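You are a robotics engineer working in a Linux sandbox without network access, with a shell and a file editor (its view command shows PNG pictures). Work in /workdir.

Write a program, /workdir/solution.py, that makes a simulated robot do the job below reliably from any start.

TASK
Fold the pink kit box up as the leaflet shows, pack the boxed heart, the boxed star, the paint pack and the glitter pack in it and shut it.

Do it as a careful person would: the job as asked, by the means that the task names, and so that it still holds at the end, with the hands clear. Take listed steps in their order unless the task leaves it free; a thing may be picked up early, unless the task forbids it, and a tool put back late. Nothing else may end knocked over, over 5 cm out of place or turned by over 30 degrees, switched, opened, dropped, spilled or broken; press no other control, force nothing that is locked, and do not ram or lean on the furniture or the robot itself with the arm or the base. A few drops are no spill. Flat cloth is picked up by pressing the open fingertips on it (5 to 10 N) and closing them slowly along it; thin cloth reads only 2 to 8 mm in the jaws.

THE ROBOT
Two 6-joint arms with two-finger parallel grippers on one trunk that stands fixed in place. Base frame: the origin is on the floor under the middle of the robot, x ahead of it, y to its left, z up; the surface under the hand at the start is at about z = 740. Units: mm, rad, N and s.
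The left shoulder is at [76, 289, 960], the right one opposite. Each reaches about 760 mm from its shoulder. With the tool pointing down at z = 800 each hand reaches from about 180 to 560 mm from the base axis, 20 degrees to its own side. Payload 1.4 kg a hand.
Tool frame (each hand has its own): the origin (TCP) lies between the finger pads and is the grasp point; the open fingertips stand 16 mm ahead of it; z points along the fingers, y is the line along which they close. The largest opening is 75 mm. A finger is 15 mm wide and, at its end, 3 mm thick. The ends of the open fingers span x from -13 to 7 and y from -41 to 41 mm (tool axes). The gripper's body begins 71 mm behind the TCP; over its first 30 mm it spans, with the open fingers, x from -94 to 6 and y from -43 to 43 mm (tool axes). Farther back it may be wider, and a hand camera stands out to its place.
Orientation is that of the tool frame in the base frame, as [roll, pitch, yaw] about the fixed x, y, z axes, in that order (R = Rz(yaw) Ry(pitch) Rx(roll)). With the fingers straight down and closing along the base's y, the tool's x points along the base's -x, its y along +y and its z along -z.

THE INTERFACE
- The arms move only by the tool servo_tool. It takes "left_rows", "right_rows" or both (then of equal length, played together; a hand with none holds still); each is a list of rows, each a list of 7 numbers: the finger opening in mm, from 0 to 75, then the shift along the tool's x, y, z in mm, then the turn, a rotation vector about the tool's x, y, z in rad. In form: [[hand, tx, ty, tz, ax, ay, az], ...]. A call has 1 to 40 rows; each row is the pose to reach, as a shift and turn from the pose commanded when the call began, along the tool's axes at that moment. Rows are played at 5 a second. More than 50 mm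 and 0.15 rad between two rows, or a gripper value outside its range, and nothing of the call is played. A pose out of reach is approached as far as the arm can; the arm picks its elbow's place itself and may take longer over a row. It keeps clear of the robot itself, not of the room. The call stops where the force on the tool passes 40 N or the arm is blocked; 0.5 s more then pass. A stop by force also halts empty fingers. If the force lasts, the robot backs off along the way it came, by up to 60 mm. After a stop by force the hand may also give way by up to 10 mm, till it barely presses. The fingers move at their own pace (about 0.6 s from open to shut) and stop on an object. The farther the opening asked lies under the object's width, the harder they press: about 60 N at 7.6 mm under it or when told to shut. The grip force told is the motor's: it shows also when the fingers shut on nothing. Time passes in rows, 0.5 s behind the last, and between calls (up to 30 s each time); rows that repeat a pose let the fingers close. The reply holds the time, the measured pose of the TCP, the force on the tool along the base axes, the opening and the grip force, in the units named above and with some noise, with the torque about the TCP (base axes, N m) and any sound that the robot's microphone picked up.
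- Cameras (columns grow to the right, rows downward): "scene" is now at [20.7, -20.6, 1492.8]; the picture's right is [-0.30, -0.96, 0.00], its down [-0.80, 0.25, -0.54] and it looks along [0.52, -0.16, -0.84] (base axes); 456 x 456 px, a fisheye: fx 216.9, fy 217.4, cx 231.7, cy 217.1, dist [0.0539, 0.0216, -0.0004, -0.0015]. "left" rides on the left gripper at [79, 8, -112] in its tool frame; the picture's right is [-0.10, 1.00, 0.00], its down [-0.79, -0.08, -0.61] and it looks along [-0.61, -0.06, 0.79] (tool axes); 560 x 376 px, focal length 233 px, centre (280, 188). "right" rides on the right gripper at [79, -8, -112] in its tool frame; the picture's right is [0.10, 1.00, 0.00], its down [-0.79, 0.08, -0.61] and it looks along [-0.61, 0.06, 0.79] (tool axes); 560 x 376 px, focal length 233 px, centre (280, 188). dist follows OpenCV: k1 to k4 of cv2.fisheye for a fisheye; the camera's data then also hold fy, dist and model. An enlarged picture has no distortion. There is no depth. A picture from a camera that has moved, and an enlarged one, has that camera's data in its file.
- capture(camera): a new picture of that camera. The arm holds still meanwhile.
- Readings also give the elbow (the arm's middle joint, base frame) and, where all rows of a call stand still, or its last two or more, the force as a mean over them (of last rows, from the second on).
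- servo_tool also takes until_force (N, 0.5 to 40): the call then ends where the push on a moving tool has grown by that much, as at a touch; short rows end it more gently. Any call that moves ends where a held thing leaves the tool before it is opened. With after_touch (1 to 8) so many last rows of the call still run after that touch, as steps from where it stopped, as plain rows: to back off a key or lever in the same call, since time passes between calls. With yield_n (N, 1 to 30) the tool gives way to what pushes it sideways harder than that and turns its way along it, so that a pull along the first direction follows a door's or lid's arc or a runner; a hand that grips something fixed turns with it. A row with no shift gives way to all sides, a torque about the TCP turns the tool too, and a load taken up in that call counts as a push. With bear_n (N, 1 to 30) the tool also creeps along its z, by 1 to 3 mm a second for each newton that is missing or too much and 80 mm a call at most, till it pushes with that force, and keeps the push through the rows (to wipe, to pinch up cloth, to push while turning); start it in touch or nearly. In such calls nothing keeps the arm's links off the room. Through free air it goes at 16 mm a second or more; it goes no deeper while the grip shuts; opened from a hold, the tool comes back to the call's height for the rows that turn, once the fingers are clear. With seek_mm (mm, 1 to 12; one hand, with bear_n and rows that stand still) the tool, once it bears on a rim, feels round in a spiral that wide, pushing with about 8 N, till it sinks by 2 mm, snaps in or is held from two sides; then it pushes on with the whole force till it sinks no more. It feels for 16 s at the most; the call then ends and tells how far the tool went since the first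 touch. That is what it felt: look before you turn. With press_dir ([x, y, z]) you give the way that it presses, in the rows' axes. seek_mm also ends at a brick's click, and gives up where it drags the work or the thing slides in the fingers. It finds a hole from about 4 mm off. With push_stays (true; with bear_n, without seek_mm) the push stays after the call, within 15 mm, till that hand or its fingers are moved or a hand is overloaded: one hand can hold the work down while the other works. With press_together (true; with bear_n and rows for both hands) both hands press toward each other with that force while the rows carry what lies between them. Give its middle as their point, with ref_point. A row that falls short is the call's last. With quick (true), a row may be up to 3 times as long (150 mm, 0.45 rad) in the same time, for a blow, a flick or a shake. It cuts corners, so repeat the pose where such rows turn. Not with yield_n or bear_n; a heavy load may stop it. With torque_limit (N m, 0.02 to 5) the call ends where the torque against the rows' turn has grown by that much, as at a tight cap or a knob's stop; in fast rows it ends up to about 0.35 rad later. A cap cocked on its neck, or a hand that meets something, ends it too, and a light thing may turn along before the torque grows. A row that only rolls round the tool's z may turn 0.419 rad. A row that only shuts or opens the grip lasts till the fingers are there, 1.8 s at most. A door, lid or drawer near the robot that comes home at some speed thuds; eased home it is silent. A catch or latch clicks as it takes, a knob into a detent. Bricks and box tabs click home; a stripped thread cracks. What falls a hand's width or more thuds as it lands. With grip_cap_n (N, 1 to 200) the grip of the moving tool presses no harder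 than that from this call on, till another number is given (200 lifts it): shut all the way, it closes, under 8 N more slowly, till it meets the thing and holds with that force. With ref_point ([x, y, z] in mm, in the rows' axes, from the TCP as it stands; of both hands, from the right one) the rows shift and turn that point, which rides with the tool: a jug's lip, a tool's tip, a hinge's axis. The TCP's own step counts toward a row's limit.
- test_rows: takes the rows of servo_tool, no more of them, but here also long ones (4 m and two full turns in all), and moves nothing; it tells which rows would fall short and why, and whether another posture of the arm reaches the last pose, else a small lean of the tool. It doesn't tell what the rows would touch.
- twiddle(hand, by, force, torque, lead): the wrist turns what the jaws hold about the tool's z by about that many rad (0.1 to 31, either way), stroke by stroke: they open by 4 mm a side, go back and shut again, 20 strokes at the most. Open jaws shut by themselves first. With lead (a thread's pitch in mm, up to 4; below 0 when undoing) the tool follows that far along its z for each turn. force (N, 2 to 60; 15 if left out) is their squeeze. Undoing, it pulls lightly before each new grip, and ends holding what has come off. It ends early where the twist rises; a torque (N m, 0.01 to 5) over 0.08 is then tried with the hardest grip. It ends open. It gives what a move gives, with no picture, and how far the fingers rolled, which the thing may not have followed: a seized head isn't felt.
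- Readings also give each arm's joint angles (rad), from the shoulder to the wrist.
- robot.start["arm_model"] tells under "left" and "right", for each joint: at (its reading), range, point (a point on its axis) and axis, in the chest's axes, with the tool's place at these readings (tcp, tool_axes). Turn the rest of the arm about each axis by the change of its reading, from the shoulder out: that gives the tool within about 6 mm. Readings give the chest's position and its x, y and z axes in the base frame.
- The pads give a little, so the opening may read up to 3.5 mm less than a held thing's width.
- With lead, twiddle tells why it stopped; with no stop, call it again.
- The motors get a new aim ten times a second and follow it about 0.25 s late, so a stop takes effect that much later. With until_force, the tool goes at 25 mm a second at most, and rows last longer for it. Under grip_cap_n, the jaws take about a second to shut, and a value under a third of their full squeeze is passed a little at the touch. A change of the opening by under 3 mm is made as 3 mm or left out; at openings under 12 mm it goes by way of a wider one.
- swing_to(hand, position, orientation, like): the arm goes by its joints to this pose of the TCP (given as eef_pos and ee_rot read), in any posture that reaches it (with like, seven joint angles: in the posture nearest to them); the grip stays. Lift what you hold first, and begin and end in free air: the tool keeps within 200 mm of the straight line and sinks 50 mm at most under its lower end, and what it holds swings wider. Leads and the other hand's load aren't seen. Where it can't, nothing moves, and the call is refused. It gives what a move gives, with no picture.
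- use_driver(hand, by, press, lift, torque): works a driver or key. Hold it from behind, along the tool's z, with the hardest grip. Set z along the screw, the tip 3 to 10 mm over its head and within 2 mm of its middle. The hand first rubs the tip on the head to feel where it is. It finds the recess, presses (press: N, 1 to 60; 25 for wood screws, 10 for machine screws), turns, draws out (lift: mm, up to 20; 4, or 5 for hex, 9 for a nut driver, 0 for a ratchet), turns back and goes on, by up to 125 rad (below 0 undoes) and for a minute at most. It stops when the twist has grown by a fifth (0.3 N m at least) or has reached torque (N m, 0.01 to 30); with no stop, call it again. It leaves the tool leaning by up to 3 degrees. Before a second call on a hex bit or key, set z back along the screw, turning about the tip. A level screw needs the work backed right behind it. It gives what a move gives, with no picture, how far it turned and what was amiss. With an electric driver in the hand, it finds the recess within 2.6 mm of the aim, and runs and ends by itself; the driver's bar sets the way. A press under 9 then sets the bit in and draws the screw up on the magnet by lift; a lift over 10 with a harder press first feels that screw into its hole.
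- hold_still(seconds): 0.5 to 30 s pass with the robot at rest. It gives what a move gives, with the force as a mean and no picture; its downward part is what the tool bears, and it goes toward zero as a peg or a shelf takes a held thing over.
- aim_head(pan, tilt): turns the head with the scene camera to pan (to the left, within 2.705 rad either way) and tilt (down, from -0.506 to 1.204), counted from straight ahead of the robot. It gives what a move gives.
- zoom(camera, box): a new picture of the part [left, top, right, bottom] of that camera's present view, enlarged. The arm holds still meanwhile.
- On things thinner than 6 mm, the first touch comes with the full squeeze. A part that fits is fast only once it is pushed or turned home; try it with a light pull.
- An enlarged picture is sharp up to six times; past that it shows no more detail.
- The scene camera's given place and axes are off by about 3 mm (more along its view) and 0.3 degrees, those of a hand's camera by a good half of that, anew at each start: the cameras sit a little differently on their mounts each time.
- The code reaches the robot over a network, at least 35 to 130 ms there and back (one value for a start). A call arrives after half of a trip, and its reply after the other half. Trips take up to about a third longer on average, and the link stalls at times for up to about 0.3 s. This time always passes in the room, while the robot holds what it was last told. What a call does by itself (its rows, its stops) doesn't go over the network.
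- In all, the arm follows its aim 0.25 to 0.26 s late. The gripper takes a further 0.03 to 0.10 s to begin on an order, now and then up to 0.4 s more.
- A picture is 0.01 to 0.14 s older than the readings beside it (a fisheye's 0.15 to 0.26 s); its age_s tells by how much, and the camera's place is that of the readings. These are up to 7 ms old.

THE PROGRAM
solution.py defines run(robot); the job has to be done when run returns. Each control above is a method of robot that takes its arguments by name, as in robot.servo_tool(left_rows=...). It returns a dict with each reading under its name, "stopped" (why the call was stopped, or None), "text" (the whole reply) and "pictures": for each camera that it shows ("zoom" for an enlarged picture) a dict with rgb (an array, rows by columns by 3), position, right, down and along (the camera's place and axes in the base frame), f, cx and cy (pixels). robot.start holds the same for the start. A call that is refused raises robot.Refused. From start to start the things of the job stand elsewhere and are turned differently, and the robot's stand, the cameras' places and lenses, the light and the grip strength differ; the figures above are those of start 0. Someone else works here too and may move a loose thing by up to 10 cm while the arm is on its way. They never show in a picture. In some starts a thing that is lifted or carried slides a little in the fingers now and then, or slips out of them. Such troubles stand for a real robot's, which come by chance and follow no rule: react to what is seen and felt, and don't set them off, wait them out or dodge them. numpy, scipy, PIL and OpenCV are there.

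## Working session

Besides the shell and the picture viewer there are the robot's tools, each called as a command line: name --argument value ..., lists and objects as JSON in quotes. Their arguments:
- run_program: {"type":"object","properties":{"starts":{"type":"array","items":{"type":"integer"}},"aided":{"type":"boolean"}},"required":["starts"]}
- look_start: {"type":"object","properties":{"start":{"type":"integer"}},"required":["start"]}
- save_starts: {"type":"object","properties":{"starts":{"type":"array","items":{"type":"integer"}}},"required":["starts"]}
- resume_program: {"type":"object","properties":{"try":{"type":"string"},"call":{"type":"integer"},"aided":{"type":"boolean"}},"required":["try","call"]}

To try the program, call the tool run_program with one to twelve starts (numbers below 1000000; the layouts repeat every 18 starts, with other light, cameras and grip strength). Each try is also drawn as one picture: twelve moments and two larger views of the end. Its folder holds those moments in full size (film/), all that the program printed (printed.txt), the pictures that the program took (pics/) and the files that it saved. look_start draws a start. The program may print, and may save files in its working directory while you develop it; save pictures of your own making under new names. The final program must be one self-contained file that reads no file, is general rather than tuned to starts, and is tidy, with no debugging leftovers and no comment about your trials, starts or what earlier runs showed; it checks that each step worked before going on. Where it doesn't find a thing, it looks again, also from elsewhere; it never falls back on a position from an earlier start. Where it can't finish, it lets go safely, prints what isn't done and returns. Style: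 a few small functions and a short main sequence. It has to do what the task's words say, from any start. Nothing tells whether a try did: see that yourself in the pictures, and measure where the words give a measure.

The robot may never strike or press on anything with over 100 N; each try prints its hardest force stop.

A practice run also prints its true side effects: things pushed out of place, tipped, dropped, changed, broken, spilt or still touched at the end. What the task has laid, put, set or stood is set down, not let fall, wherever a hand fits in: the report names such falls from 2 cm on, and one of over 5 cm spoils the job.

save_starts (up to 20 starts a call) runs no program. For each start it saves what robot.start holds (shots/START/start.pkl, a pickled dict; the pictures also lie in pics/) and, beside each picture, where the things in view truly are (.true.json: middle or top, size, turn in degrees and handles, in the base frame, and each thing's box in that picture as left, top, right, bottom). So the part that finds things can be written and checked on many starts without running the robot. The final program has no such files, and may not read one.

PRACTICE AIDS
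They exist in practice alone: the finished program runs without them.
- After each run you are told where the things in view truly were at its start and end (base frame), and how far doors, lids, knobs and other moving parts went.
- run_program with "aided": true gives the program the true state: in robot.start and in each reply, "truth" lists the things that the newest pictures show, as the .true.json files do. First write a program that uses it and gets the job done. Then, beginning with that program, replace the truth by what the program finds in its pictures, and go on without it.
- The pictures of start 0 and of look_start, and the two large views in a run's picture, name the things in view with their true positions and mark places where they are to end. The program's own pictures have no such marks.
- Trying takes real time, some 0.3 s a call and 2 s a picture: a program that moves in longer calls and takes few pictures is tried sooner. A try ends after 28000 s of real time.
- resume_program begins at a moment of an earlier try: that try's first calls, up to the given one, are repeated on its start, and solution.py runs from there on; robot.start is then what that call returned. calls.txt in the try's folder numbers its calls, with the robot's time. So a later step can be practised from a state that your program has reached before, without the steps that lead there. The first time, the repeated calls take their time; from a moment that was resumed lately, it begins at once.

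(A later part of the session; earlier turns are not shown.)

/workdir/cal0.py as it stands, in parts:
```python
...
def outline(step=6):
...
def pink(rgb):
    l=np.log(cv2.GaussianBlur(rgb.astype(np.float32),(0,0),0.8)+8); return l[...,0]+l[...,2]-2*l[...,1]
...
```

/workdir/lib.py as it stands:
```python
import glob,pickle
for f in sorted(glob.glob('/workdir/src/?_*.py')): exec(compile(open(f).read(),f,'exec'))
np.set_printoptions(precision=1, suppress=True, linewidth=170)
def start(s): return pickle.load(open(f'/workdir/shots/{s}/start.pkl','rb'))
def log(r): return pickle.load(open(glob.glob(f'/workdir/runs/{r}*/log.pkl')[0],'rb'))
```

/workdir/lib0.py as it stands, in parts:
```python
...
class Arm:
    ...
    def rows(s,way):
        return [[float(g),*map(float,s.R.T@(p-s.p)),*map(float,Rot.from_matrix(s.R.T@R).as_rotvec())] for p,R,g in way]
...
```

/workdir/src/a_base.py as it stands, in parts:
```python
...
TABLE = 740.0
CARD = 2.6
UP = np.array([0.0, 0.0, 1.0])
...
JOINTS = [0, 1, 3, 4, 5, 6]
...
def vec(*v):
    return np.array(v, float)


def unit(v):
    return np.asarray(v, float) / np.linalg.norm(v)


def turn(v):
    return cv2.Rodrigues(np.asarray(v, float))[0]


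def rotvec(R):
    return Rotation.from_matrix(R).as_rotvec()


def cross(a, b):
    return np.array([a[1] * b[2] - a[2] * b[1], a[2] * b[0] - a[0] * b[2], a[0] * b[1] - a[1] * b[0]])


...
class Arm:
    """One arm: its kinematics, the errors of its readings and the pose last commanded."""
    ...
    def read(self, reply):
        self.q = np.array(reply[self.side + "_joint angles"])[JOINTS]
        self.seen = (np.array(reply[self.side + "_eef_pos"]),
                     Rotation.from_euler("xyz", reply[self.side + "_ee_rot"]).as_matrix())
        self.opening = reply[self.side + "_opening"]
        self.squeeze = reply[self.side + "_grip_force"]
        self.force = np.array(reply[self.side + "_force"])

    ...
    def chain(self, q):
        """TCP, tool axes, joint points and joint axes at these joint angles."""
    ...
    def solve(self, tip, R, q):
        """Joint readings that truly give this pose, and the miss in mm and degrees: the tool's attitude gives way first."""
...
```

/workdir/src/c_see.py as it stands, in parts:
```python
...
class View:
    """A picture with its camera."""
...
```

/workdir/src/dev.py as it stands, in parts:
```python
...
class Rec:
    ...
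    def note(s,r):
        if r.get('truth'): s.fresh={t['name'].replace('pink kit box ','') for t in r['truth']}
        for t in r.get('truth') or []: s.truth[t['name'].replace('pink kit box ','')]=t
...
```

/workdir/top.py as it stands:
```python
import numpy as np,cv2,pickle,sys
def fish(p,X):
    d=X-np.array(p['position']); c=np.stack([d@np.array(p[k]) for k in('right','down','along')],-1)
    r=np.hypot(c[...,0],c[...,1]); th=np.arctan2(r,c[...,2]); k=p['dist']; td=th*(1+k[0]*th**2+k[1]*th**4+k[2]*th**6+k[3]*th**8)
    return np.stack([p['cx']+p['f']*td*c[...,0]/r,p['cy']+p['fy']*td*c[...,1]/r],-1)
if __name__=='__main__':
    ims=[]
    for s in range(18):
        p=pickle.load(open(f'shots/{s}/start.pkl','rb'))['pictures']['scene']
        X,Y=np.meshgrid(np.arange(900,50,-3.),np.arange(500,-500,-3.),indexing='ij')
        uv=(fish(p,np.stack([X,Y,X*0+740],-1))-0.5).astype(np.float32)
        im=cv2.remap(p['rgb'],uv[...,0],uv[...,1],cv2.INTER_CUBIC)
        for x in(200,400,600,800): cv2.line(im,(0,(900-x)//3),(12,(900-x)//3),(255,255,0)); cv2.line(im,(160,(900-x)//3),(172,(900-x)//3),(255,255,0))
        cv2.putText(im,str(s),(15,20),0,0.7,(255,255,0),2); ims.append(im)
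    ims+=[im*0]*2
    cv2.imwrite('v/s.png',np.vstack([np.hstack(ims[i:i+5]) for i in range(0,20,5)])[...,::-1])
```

View /workdir/v/s.png

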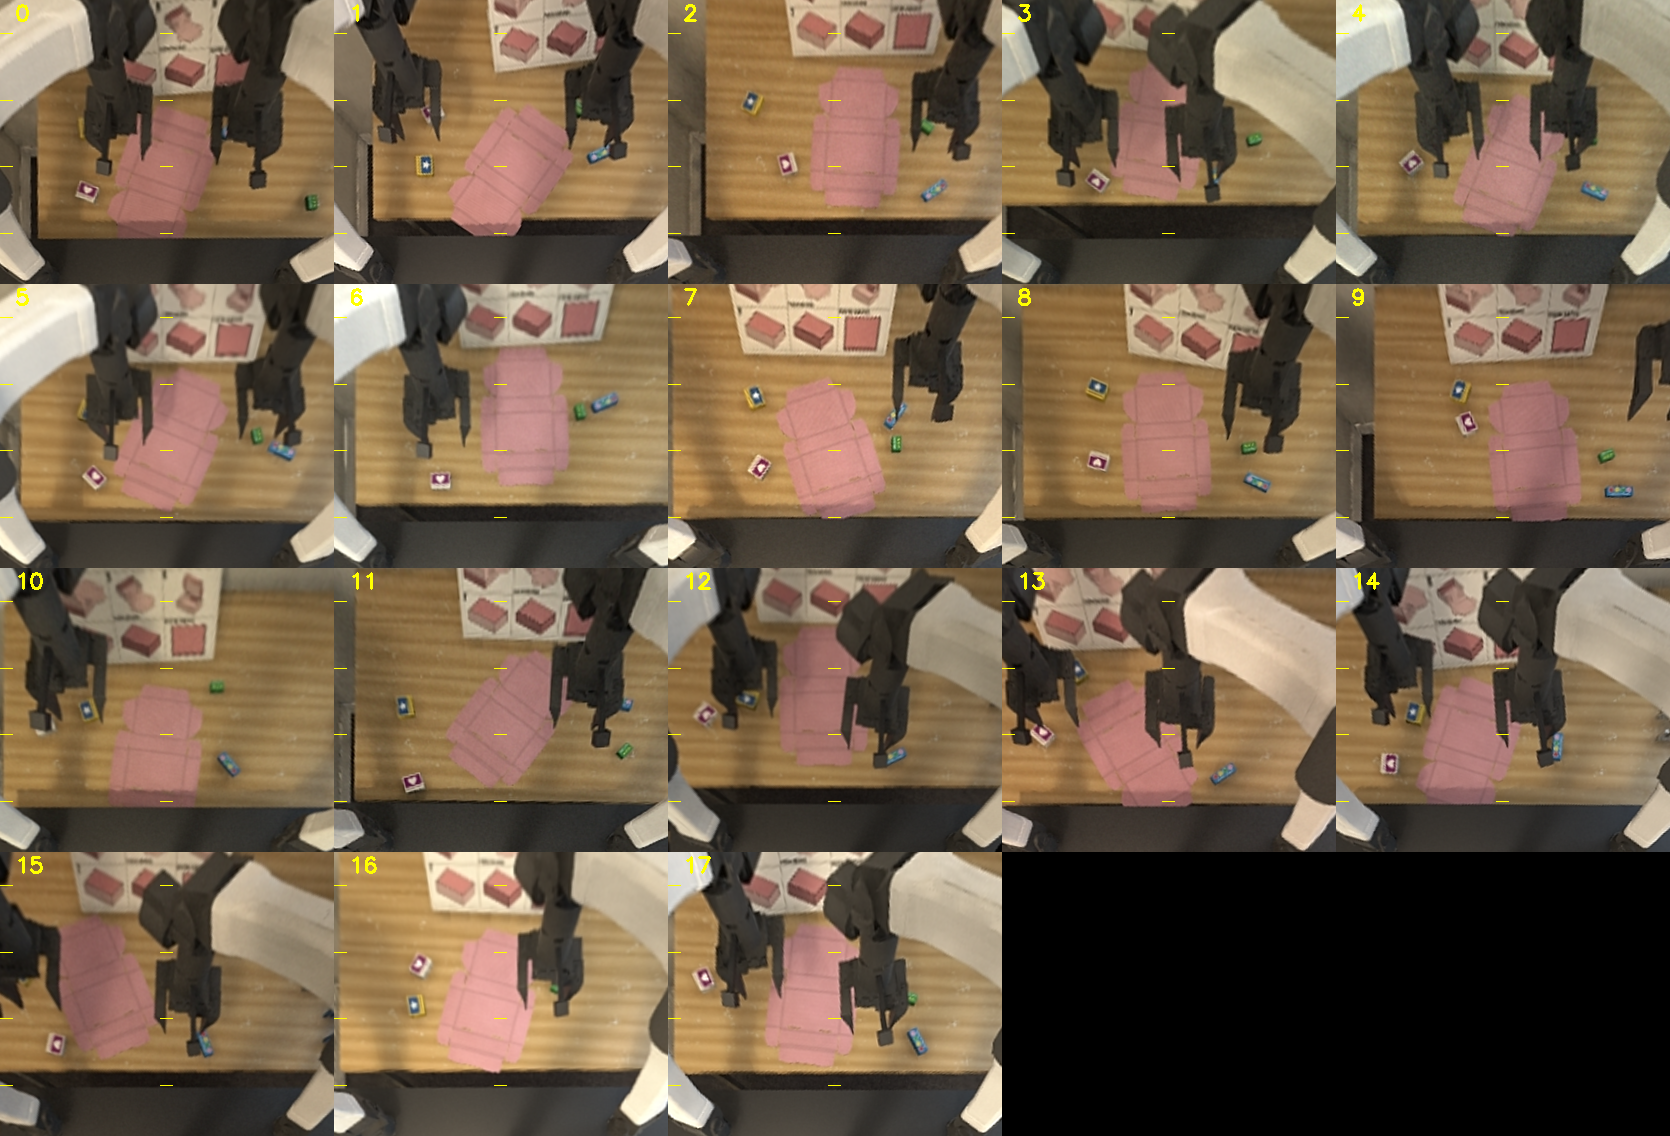

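```bash
cd /workdir; cat > ds.py <<'E'
exec(open('/workdir/lib.py').read())
import glob,pickle
out=[]
for d in sorted(glob.glob('runs/0[234]*')):
    try: L=pickle.load(open(d+'/log.pkl','rb'))
    except Exception: continue
    q=None
    for n,k,r in L:
        if 'left_eef_pos' in r: q=(r['left_eef_pos'],r['right_eef_pos'])
        if n=='zoom' and q and q[0][1]>270 and q[1][1]<-270 and q[0][2]>860 and q[1][2]>860:
            T={t['name'].replace('pink kit box ',''):t for t in r.get('truth') or []}
            if 'pink kit box' in T: out.append((d[5:8],r['n'],r['pictures']['zoom'],T))
pickle.dump(out,open('ds.pkl','wb')); print(len(out),[(a,b) for a,b,_,_ in out])
E
python3 ds.py; python3 - <<'E'
exec(open('/workdir/lib.py').read())
from top import fish
for s in range(18):
    st=start(s); p=st['pictures']['scene']; v=View(p)
    import json
    T={t['name']:t for t in json.load(open(f'shots/{s}/pics/000_scene.true.json'))} if isinstance(json.load(open(f'shots/{s}/pics/000_scene.true.json')),list) else {t['name']:t for t in json.load(open(f'shots/{s}/pics/000_scene.true.json'))['things']}
    X,Y=np.meshgrid(np.arange(300,620,3.),np.arange(-350,350,3.)); uv=fish(p,np.stack([X,Y,X*0+740],-1)).astype(int)
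    k=v.pink[uv[...,1],uv[...,0]].ravel(); rgb=p['rgb'][uv[...,1],uv[...,0]].reshape(-1,3)
    print(s,np.percentile(k[k>0.2],[10,50,90]).round(2).tolist(),np.percentile(k[k<-0.15],[10,50,90]).round(2).tolist(),np.median(rgb[k>0.2],0),np.median(rgb[k<-0.15],0), round(float(np.median(k[np.abs(k)<0.15])),2))
E
```

```text
49 [('021', 48), ('021', 55), ('021', 65), ('021', 72), ('021', 82), ('021', 88), ('022', 104), ('022', 120), ('023', 127), ('024', 146), ('024', 153), ('025', 147), ('025', 154), ('026', 152), ('027', 159), ('027', 166), ('028', 159), ('028', 168), ('029', 160), ('030', 167), ('030', 182), ('030', 189), ('030', 201), ('031', 156), ('032', 156), ('032', 163), ('032', 176), ('032', 183), ('033', 196), ('033', 203), ('033', 216), ('034', 196), ('034', 203), ('034', 218), ('035', 211), ('035', 221), ('035', 228), ('036', 211), ('036', 221), ('036', 228), ('037', 249), ('039', 213), ('039', 220), ('039', 251), ('039', 253), ('041', 257), ('041', 259), ('042', 273), ('042', 275)]
0 [0.25, 0.29, 0.3] [-0.23, -0.21, -0.18] [166. 112. 102.] [135. 102.  61.] -0.07
1 [0.28, 0.31, 0.32] [-0.22, -0.19, -0.17] [194. 133. 126.] [164. 127.  78.] -0.04
2 [0.27, 0.3, 0.32] [-0.25, -0.22, -0.18] [188. 128. 119.] [165. 126.  76.] -0.08
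3 [0.22, 0.24, 0.26] [-0.27, -0.23, -0.18] [170. 120. 109.] [142. 118.  74.] -0.11
4 [0.23, 0.25, 0.27] [-0.27, -0.23, -0.18] [179.  130.5 123. ] [139. 115.  74.] -0.09
5 [0.26, 0.28, 0.31] [-0.24, -0.2, -0.17] [188. 131. 124.] [150. 119.  75.] -0.07
6 [0.26, 0.28, 0.29] [-0.24, -0.21, -0.18] [193. 141. 138.] [162. 134.  88.] -0.07
7 [0.26, 0.28, 0.3] [-0.24, -0.21, -0.16] [211. 146. 135.] [174. 136.  85.] -0.08
8 [0.25, 0.27, 0.28] [-0.26, -0.23, -0.19] [182. 125. 113.] [148. 114.  68.] -0.08
9 [0.3, 0.33, 0.35] [-0.21, -0.19, -0.16] [165. 113. 110.] [146. 113.  71.] -0.11
10 [0.23, 0.25, 0.26] [-0.27, -0.23, -0.2] [179. 126. 115.] [142. 115.  71.] -0.09
11 [0.26, 0.28, 0.3] [-0.24, -0.22, -0.18] [169. 120. 115.] [142. 114.  71.] -0.06
12 [0.25, 0.29, 0.31] [-0.23, -0.19, -0.16] [162. 112. 104.] [130. 104.  66.] -0.07
13 [0.27, 0.33, 0.35] [-0.18, -0.16, -0.15] [185. 124. 116.] [152. 115.  72.] -0.04
14 [0.26, 0.32, 0.33] [-0.21, -0.17, -0.15] [175. 123. 120.] [138. 112.  75.] -0.06
15 [0.26, 0.31, 0.34] [-0.22, -0.18, -0.16] [147. 100.  94.] [143. 113.  73.] -0.08
16 [0.25, 0.27, 0.28] [-0.24, -0.21, -0.17] [232. 166. 158.] [186. 153. 100.] -0.05
17 [0.26, 0.29, 0.31] [-0.22, -0.18, -0.16] [209. 148. 141.] [165. 136.  91.] -0.06
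```

```bash
cd /workdir; python3 - <<'E'
exec(open('/workdir/lib.py').read())
D=pickle.load(open('ds.pkl','rb'))
ims=[]
for key in (('021',82),('022',120),('036',221)):
    p=[d for d in D if d[:2]==key][0][2]; v=View(p)
    g=np.clip((v.pink-0.04)/0.3*127+127,0,255).astype(np.uint8)
    ims.append(np.vstack([cv2.resize(p['rgb'],None,fx=1.2,fy=1.2),cv2.resize(np.dstack([g]*3),None,fx=1.2,fy=1.2)]))
cv2.imwrite('v/s.png',np.hstack(ims)[...,::-1])
E
```

```text
(no output)
```

View /workdir/v/s.png

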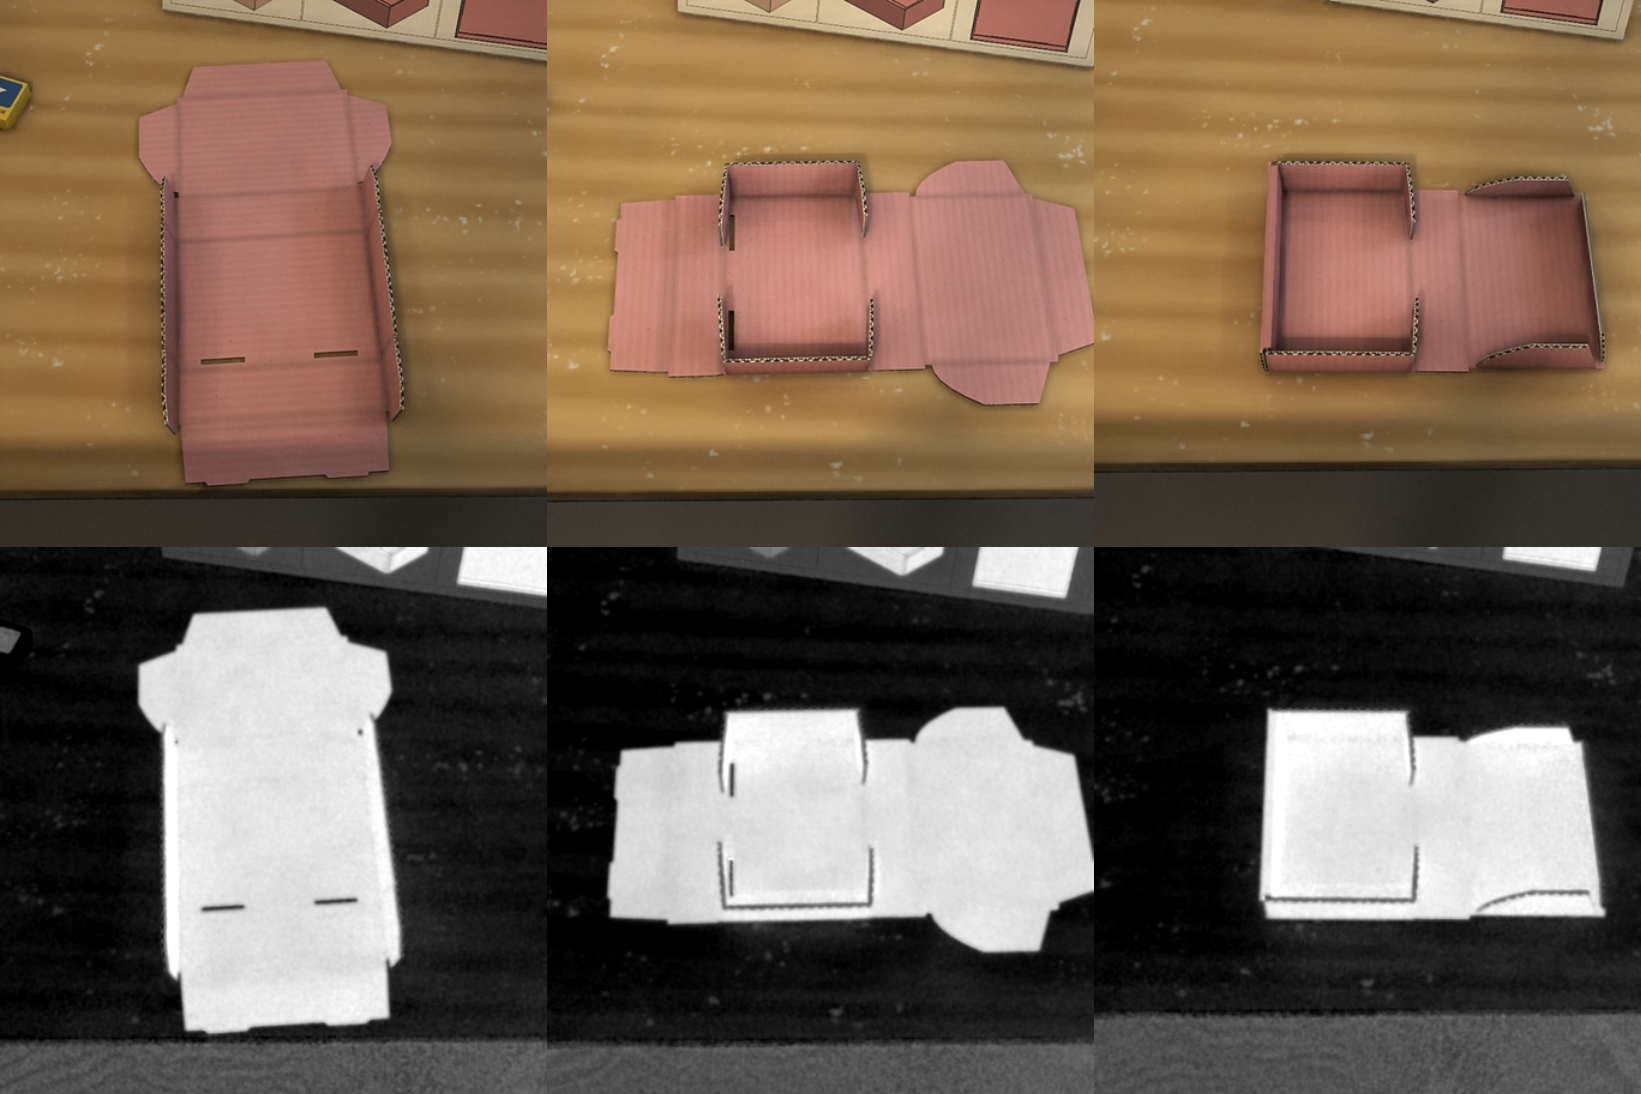

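```bash
cd /workdir; cp -r src src_old; cat > src/c_box.py <<'E'


def mirrored(half):
    return [(-half[0][0], half[0][1]), *half, *[(-x, y) for x, y in half[:0:-1]]]


# The flat blank: each panel's parent and outline. The first edge is its crease. Side 1 is at +x, side -1 mirrors it.
PANELS = {
    "base": (None, mirrored([(86.5, -61.5), (86.5, 61.5)])),
    "front wall": ("base", mirrored([(87.5, -61.5), (87.5, -107)])),
    "wall top": ("front wall", mirrored([(83.5, -107), (83.5, -113.5)])),
    "inner wall": ("wall top", mirrored([(83.2, -113.5), (81, -156), (65.5, -156), (63, -159.3), (33, -159.3), (30, -156)])),
    "back wall": ("base", mirrored([(87.5, 61.5), (87.5, 107.5)])),
    "lid": ("back wall", mirrored([(83, 107.5), (83, 221)])),
    "flap": ("lid", mirrored([(77.5, 221), (65, 257.5)])),
}
for _s in (1, -1):
    for _name, _parent, _outline in (
            ("side", "base", [(86.5, -58.5), (86.5, 58.5), (131.5, 58.5), (131.5, -58.5)]),
            ("front ear", ("side", _s), [(90, -58.5), (129.5, -58.5), (129.5, -97), (119, -116), (90, -116)]),
            ("back ear", ("side", _s), [(90, 58.5), (129.5, 58.5), (129.5, 91.5), (119, 111.5), (90, 111.5)]),
            ("wing", "lid", [(83, 114), (83, 214), (118.5, 200.5), (118.5, 154), (104.5, 128.5), (96, 119.5), (89, 115.5)])):
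        PANELS[_name, _s] = _parent, [(_s * x, y) for x, y in _outline]


class Frame:
    """A place on the table. For the box, x points to a side, y toward the lid and z up from the table."""

    def __init__(self, x, y, yaw):
        self.pose = dict(x=x, y=y, yaw=yaw)

    origin = property(lambda self: vec(self.pose["x"], self.pose["y"], TABLE))
    yaw = property(lambda self: self.pose["yaw"])
    R = property(lambda self: turn(np.radians(self.yaw) * UP))

    def at(self, *p):
        return self.origin + self.R @ vec(*p)

    def local(self, p):
        return (p - self.origin) @ self.R


def hinged(outline):
    """A panel's corners, a point on its crease and the way that the panel lies from there."""
    corners = np.array([(x, y, CARD / 2) for x, y in outline])
    out = unit(cross(corners[1] - corners[0], UP))
    return corners, corners[0], out * np.sign(out @ (corners[2] - corners[0]))


HINGED = {part: hinged(outline) for part, (_, outline) in PANELS.items()}


class Box(Frame):
    """The kit box: its place and, in degrees, how far each panel is folded."""

    def __init__(self, x, y, yaw):
        super().__init__(x, y, yaw)
        self.pose.update(dict.fromkeys(PANELS, 0.0))

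    def faces(self, eye):
        """What the eye sees, from the bottom up: polygons, each with whether it is pink (a cut edge is not)."""
        placed, slabs = {None: (self.R, self.origin)}, []
        for part, (parent, _) in PANELS.items():
            corners, point, out = HINGED[part]
            R, t = placed[parent]
            Q = turn(np.radians(self.pose[part]) * cross(out, UP))
            placed[part] = R, t = R @ Q, t + R @ (point - Q @ point)
            middle = corners @ R.T + t
            skin = R[:, 2] * np.copysign(CARD / 2, R[:, 2] @ (eye - middle[0]))
            slabs.append((middle + skin, middle - skin))
        for near, far in sorted(slabs, key=lambda slab: round(slab[0][:, 2].mean() / 4)):
            if near[:, 2].max() > TABLE + 8:
                yield np.r_[near[1:], near[:1], far[:1], far[:0:-1]], False
            yield near, True
E
cat > t_fit.py <<'E'
exec(open('/workdir/src/a_base.py').read()); exec(open('/workdir/src/c_box.py').read())
import pickle,time
np.set_printoptions(precision=1, suppress=True, linewidth=170)
class View:
    def __init__(self, picture):
        self.rgb = picture["rgb"]
        self.eye = np.array(picture["position"], float)
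        self.R = Rotation.from_matrix(np.array([picture[k] for k in ("right", "down", "along")]).T).as_matrix()
        self.f, self.centre = picture["f"], vec(picture["cx"], picture["cy"]) - 0.5
        log = np.log(cv2.GaussianBlur(self.rgb.astype(np.float32), (0, 0), 0.6) + 8)
        self.pink = log[..., 0] + log[..., 2] - 2 * log[..., 1]
    def project(self, points):
        c = (points - self.eye) @ self.R
        return self.centre + self.f * c[..., :2] / np.maximum(c[..., 2:], 1)
    def draw(self,thing,k=2):
        mask=np.zeros(np.array(self.pink.shape)*k,np.uint8)
        for poly,on in thing.faces(self.eye):
            cv2.fillPoly(mask,[np.rint(((self.project(poly)+0.5)*k-0.5)*16).astype(np.int32)],int(on),shift=4)
        return mask
def scorer(view,ev):
    ev=cv2.resize(ev,None,fx=2,fy=2); ev=np.rint(np.clip(ev,-1,1)*100).astype(np.int8)
    def score(thing):
        m=view.draw(thing); return cv2.mean(ev,m)[0]*cv2.countNonZero(m)/400
    return score
def climb(thing,score,keys,steps):
    best=score(thing)
    for step in steps:
        moved=True
        while moved:
            moved=False
            for k in keys:
                for d in (step,-step):
                    thing.pose[k]+=d*(0.4 if k=='yaw' else 1 if k in 'xy' else 2)
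                    s=score(thing)
                    if s>best: best,moved=s,True; break
                    thing.pose[k]-=d*(0.4 if k=='yaw' else 1 if k in 'xy' else 2)
    return best
def scan(thing,score,key,values):
    def at(v): thing.pose[key]=v; return score(thing)
    thing.pose[key]=max(values,key=at)
NAMES={'front wall':'front wall','wall top':'wall top','inner wall':'inner wall','back wall':'back wall','lid':'lid','flap':'lid flap'}
for s,n in((1,'right'),(-1,'left')):
    NAMES.update({('side',s):n+' side',('front ear',s):n+' front ear',('back ear',s):n+' back ear',('wing',s):n+' lid wing'})
if __name__=='__main__':
    D=pickle.load(open('ds.pkl','rb')); known={}; rng=np.random.default_rng(0)
    for run,n,p,T in D[:40]:
        known.update({k:T[v]['now'] for k,v in NAMES.items() if v in T})
        t=T['pink kit box']; b=Box(*t['centre'][:2],t['yaw']); b.pose.update(known); true=dict(b.pose)
        v=View(p); score=scorer(v,(v.pink-0.06)/0.2); t0=time.time()
        b.pose['x']+=rng.normal()*15;b.pose['y']+=rng.normal()*15;b.pose['yaw']+=rng.normal()*6
        free=[('side',1),('side',-1)] if int(run)==21 else [(a,s) for a in('front ear','back ear') for s in(1,-1)] if int(run)==22 else ['front wall'] if int(run)==23 else [('wing',1),('wing',-1),'flap']
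        for k in free: b.pose[k]=50
        climb(b,score,['x','y','yaw'],(8,4,2))
        for _ in range(2):
            for k in free: scan(b,score,k,range(0,140,3))
            climb(b,score,['x','y','yaw']+free,(2,1,0.5,0.25))
        print(run,n,vec(*[b.pose[k]-true[k] for k in('x','y','yaw')]),' '.join('%.0f/%.0f'%(b.pose[k],true[k]) for k in free),'%.1fs'%(time.time()-t0), '%.3f'%(score(b)/v.draw(b).sum()*4))
E
python3 t_fit.py
```

```text
Traceback (most recent call last):
  File "/workdir/t_fit.py", line 56, in <module>
    climb(b,score,['x','y','yaw']+free,(2,1,0.5,0.25))
    ~~~~~^^^^^^^^^^^^^^^^^^^^^^^^^^^^^^^^^^^^^^^^^^^^^
  File "/workdir/t_fit.py", line 33, in climb
    thing.pose[k]+=d*(0.4 if k=='yaw' else 1 if k in 'xy' else 2)
                                                ^^^^^^^^^
TypeError: 'in <string>' requires string as left operand, not tuple
```

```bash
cd /workdir; sed -i "s/k in 'xy'/k in ('x','y')/g" t_fit.py; python3 t_fit.py
```

```text
021 48 [2.9 0.  0.2] 3/0 1/0 1.7s 0.970
021 55 [2.1 0.5 0.4] 16/18 -1/0 1.4s 0.972
021 65 [ 1.8 -0.   0.2] 82/82 2/0 2.2s 0.971
021 72 [ 2.5 -0.1  0. ] 81/82 18/17 2.8s 0.975
021 82 [ 2.9 -0.   0.5] 81/81 82/82 2.5s 0.977
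021 88 [3.5 1.3 0.4] 81/81 82/82 2.1s 0.973
022 104 [3.7 0.6 0.6] 87/86 86/-1 -1/-1 -2/-1 2.8s 0.960
022 120 [3.5 1.5 0.2] 88/86 86/-1 85/86 86/-1 2.6s 0.955
023 127 [3.3 0.4 0.7] 16/16 1.1s 0.909
024 146 [3.2 0.6 0.5] -8/0 0/0 -2/0 3.0s 0.945
024 153 [ 3.4 -0.1 -0.6] 5/0 7/0 9/0 3.2s 0.940
025 147 [3.6 0.5 0.5] -7/0 0/0 -1/0 2.8s 0.946
025 154 [3.2 0.1 0.5] -2/0 2/0 -2/0 2.3s 0.946
026 152 [3.9 1.1 0.3] 2/0 5/0 3/0 1.9s 0.909
027 159 [3.7 1.  0.4] 1/0 7/0 5/0 2.2s 0.910
027 166 [3.5 0.9 0.4] 4/0 8/0 7/0 2.9s 0.910
028 159 [3.3 1.  0.2] 5/0 10/0 6/0 2.4s 0.910
028 168 [ 2.6  1.2 -0.4] 28/27 8/0 4/0 2.8s 0.911
029 160 [ 2.9  0.4 -0.1] 24/23 8/0 3/0 2.3s 0.912
030 167 [ 2.9  1.2 -0.2] 32/25 12/0 34/0 3.2s 0.905
030 182 [3.  1.  0.4] 24/25 25/24 3/0 3.1s 0.913
030 189 [2.6 1.4 0. ] 27/25 30/24 9/0 2.6s 0.913
030 201 [3.  1.3 0.2] 24/25 25/24 2/0 2.8s 0.914
031 156 [3.4 1.3 0.5] 2/0 4/0 4/0 2.8s 0.912
032 156 [3.6 1.  0.5] 1/0 6/0 1/0 3.0s 0.913
032 163 [3.2 0.6 0.8] 24/26 1/0 0/0 2.1s 0.913
032 176 [2.2 0.8 0.7] 68/98 3/0 2/0 2.3s 0.904
032 183 [ 3.5  1.3 -0.1] 68/98 24/23 1/0 2.5s 0.904
033 196 [2.8 1.  0.3] 70/98 71/72 2/0 2.0s 0.903
033 203 [1.9 0.4 0.3] 70/98 69/72 2/0 2.3s 0.904
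033 216 [2.2 1.1 0.4] 70/98 70/72 46/46 3.3s 0.902
034 196 [3.  1.2 0.6] 69/98 96/96 -1/0 2.3s 0.904
034 203 [2.4 1.  0.8] 68/98 96/96 21/26 3.0s 0.902
034 218 [2.2 1.  0.9] 68/98 95/96 69/70 3.8s 0.897
035 211 [1.5 0.9 1.2] 67/98 97/96 53/53 2.9s 0.900
035 221 [2.8 0.6 0.7] 68/98 96/96 71/70 2.4s 0.898
035 228 [2.5 0.8 0.9] 68/98 96/96 71/70 3.4s 0.897
036 211 [1.9 1.4 0.9] 68/98 96/96 53/53 2.8s 0.902
036 221 [2.4 1.1 1.1] 100/98 98/96 106/104 2.9s 0.898
036 228 [2.6 1.7 0.2] 68/98 95/96 104/104 2.6s 0.887
```

```bash
cd /workdir; cat > t2.py <<'E'
exec(open('t_fit.py').read().split("if __name__")[0])
def evidence(v):
    line=cv2.morphologyEx(v.pink,cv2.MORPH_BLACKHAT,np.ones((7,7)))
    return np.clip((v.pink-0.06)/0.2,-1,1)-2*np.clip((line-0.1)/0.1,0,1)
D=pickle.load(open('ds.pkl','rb')); ims=[]
for key,ang in ((('021',48),{}),(('022',120),{**{(a,s):85 for a in('front ear','back ear','side') for s in(1,-1)}}),
   (('036',211),{**{(a,s):88 for a in('front ear','back ear','side','wing') for s in(1,-1)},'front wall':90,'wall top':80,'inner wall':99,'flap':50}),
   (('039',220),{**{(a,s):88 for a in('front ear','back ear','side','wing') for s in(1,-1)},'front wall':90,'wall top':80,'inner wall':99,'flap':50,'back wall':14})):
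    run,n,p,T=[d for d in D if d[:2]==key][0]; t=T['pink kit box']; b=Box(*t['centre'][:2],t['yaw']); b.pose.update(ang)
    v=View(p); ev=evidence(v); score=scorer(v,ev); free=[k for k in ang if k not in('wall top','inner wall')]
    climb(b,score,['x','y','yaw'],(4,2,1))
    for k in free:
        if 'wing' in k: scan(b,score,k,range(0,130,2))
    climb(b,score,['x','y','yaw']+free,(2,1,0.5,0.25))
    print(vec(b.pose['x']-t['centre'][0],b.pose['y']-t['centre'][1],b.pose['yaw']-t['yaw']),[(round(b.pose[k]),round(T[NAMES[k]]['now']) if NAMES[k] in T else None) for k in free])
    m=v.draw(b); e=cv2.resize(np.clip(ev,-1,1),None,fx=2,fy=2)*127+127
    im=np.dstack([m*255,e,e]).astype(np.uint8); ys,xs=np.nonzero(m); cy=(ys.min()+ys.max())//2
    ims.append(im[cy-230:cy+230,60:] if key[0]!='021' else np.rot90(im)[230:690,60:])
cv2.imwrite('v/s.png',np.vstack([np.hstack(ims[:2]),np.hstack(ims[2:])])[...,::-1])
E
python3 t2.py
```

```text
[ 3.  -0.2  0.2] []
[3.5 1.5 0.4] [(88, 86), (87, None), (86, 86), (86, None), (81, None), (82, None)]
[3.  1.2 0.8] [(93, None), (84, None), (86, 85), (85, 85), (89, None), (88, None), (100, 98), (98, 96), (90, 89), (52, 53)]
[4.  1.  0.3] [(92, None), (86, None), (84, 86), (85, 85), (88, None), (89, None), (101, 98), (96, 96), (90, 89), (52, 53), (14, 14)]
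```

View /workdir/v/s.png

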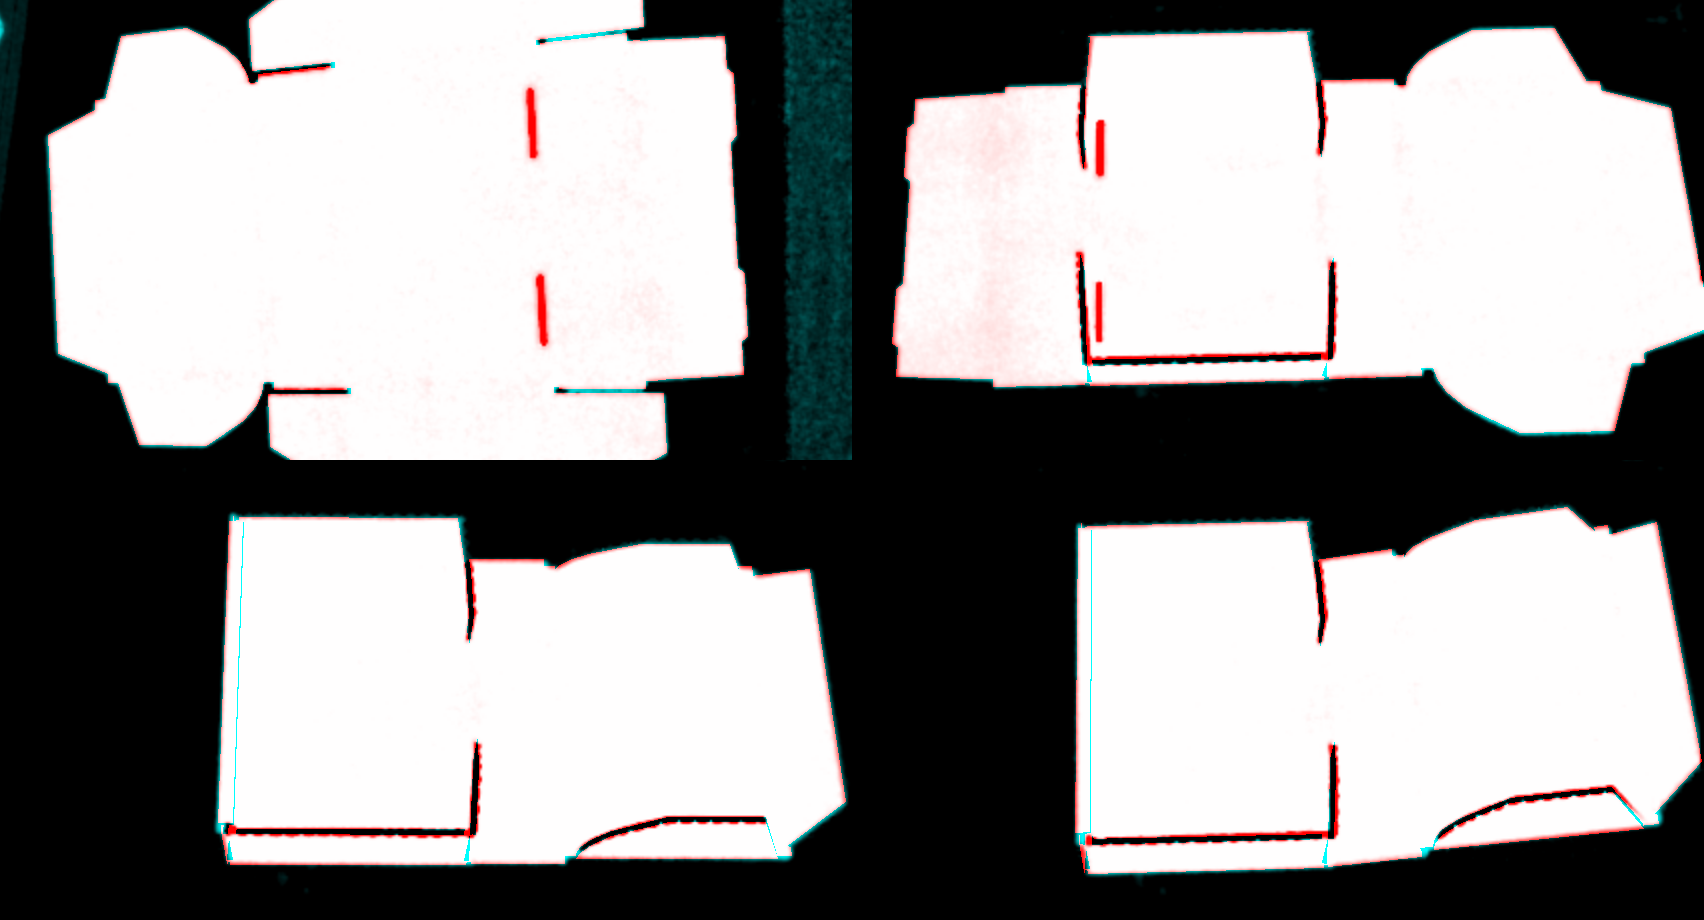

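```bash
cd /workdir; python3 - <<'E'
import json,glob,cv2,numpy as np
names=['boxed heart','boxed star','paint pack','glitter pack']; rows={n:[] for n in names}
for f in sorted(glob.glob('shots/*/pics/000_[lr]*.true.json')):
    d=json.load(open(f)); d=d if isinstance(d,list) else d['things']
    im=cv2.imread(f.replace('.true.json','.png'))
    for t in d:
        if t['name'] in names and len(rows[t['name']])<9:
            l,tp,r,b=t['box']; cx,cy=(l+r)//2,(tp+b)//2; h=max(r-l,b-tp)*7//10
            if cx-h<0 or cy-h<0 or cx+h>560 or cy+h>376: continue
            rows[t['name']].append(cv2.resize(im[cy-h:cy+h,cx-h:cx+h],(170,170),interpolation=cv2.INTER_CUBIC))
cv2.imwrite('v/s.png',np.vstack([np.hstack((r+[np.zeros((170,170,3),np.uint8)]*9)[:9]) for r in rows.values()]))
E
```

```text
Traceback (most recent call last):
  File "<stdin>", line 8, in <module>
KeyError: 'box'
```

View /workdir/v/s.png

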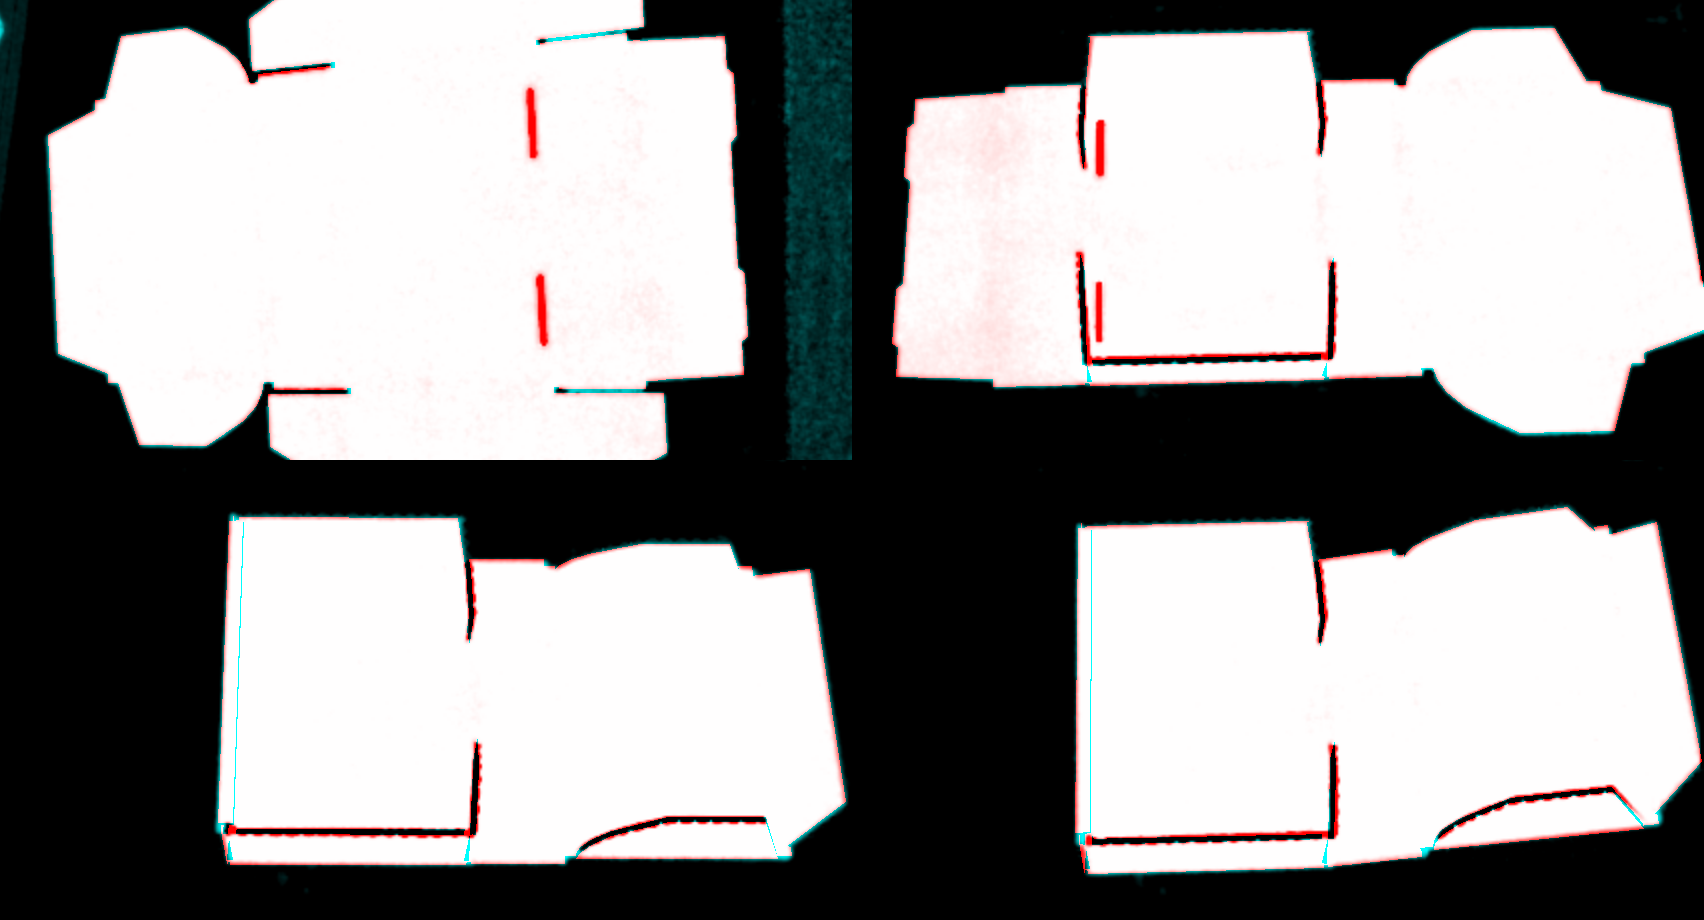

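```bash
cd /workdir; python3 - <<'E'
import json,glob,cv2,numpy as np
names=['boxed heart','boxed star','paint pack','glitter pack']; rows={n:[] for n in names}
for f in sorted(glob.glob('shots/*/pics/000_[lr]*.true.json')):
    d=json.load(open(f)); d=d if isinstance(d,list) else d['things']
    im=cv2.imread(f.replace('.true.json','.png'))
    for t in d:
        if t['name'] in names and len(rows[t['name']])<9 and 'box' in t:
            l,tp,r,b=t['box']; cx,cy=(l+r)//2,(tp+b)//2; h=max(r-l,b-tp)*7//10
            if cx-h<0 or cy-h<0 or cx+h>560 or cy+h>376: continue
            rows[t['name']].append(cv2.resize(im[cy-h:cy+h,cx-h:cx+h],(150,150),interpolation=cv2.INTER_CUBIC))
cv2.imwrite('v/s.png',np.vstack([np.hstack((r+[np.zeros((150,150,3),np.uint8)]*9)[:9]) for r in rows.values()]))
E
```

```text
(no output)
```

View /workdir/v/s.png

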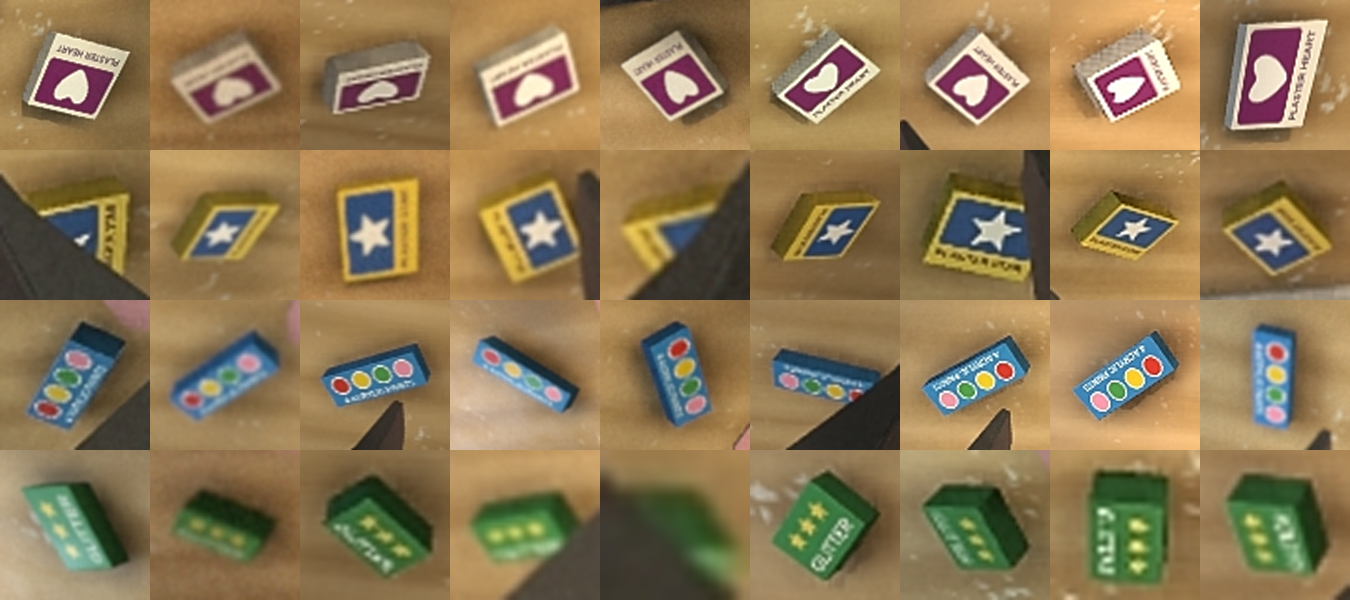

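```bash
cd /workdir; python3 - <<'E'
exec(open('/workdir/src_old/a_base.py').read())
import pickle,glob
np.set_printoptions(precision=2, suppress=True, linewidth=170)
st=pickle.load(open('shots/8/start.pkl','rb'))
A={s:Arm(st,s) for s in('left','right')}
rows={s:[] for s in A}
for d in sorted(glob.glob('runs/0[0234]*start8')):
    try: L=pickle.load(open(d+'/log.pkl','rb'))
    except Exception: continue
    stopped=False
    for n,k,r in L[1:]:
        if n!='servo_tool' or 'told' not in r: continue
        if r['stopped']: stopped=True
        for s,a in A.items():
            if s+'_rows' not in k or len(k[s+'_rows'])<2 or stopped: continue
            q=np.array(r[s+'_joint angles'])[JOINTS]; qt=r['told'][s]
            if r[s+'_eef_pos'][2]<835: continue
            # direction of the last row
            r1,r0=np.array(k[s+'_rows'][-1]),np.array(k[s+'_rows'][-2])
            p,R,P,Ax=a.chain(qt); R0=R@turn(r1[4:]).T
            dp=R0@(r1[1:4]-r0[1:4]); dw=R0@rotvec(turn(r1[4:])@turn(r0[4:]).T)
            J=np.vstack([np.cross(Ax,p-P).T,Ax.T]); dq=np.linalg.solve(J,np.r_[dp,dw])
            rows[s].append(np.r_[dq,qt-q])
for s in A:
    X=np.array(rows[s]); print(s,len(X))
    for j in range(6):
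        dq,e=X[:,j],np.degrees(X[:,6+j])
        print(j,*['%s n%d %s'%(nm,m.sum(),np.percentile(e[m],[10,50,90])) for nm,m in(('+',dq>0.01),('-',dq<-0.01)) if m.any()])
E
```

```text
Traceback (most recent call last):
  File "<stdin>", line 11, in <module>
ValueError: too many values to unpack (expected 3)
```

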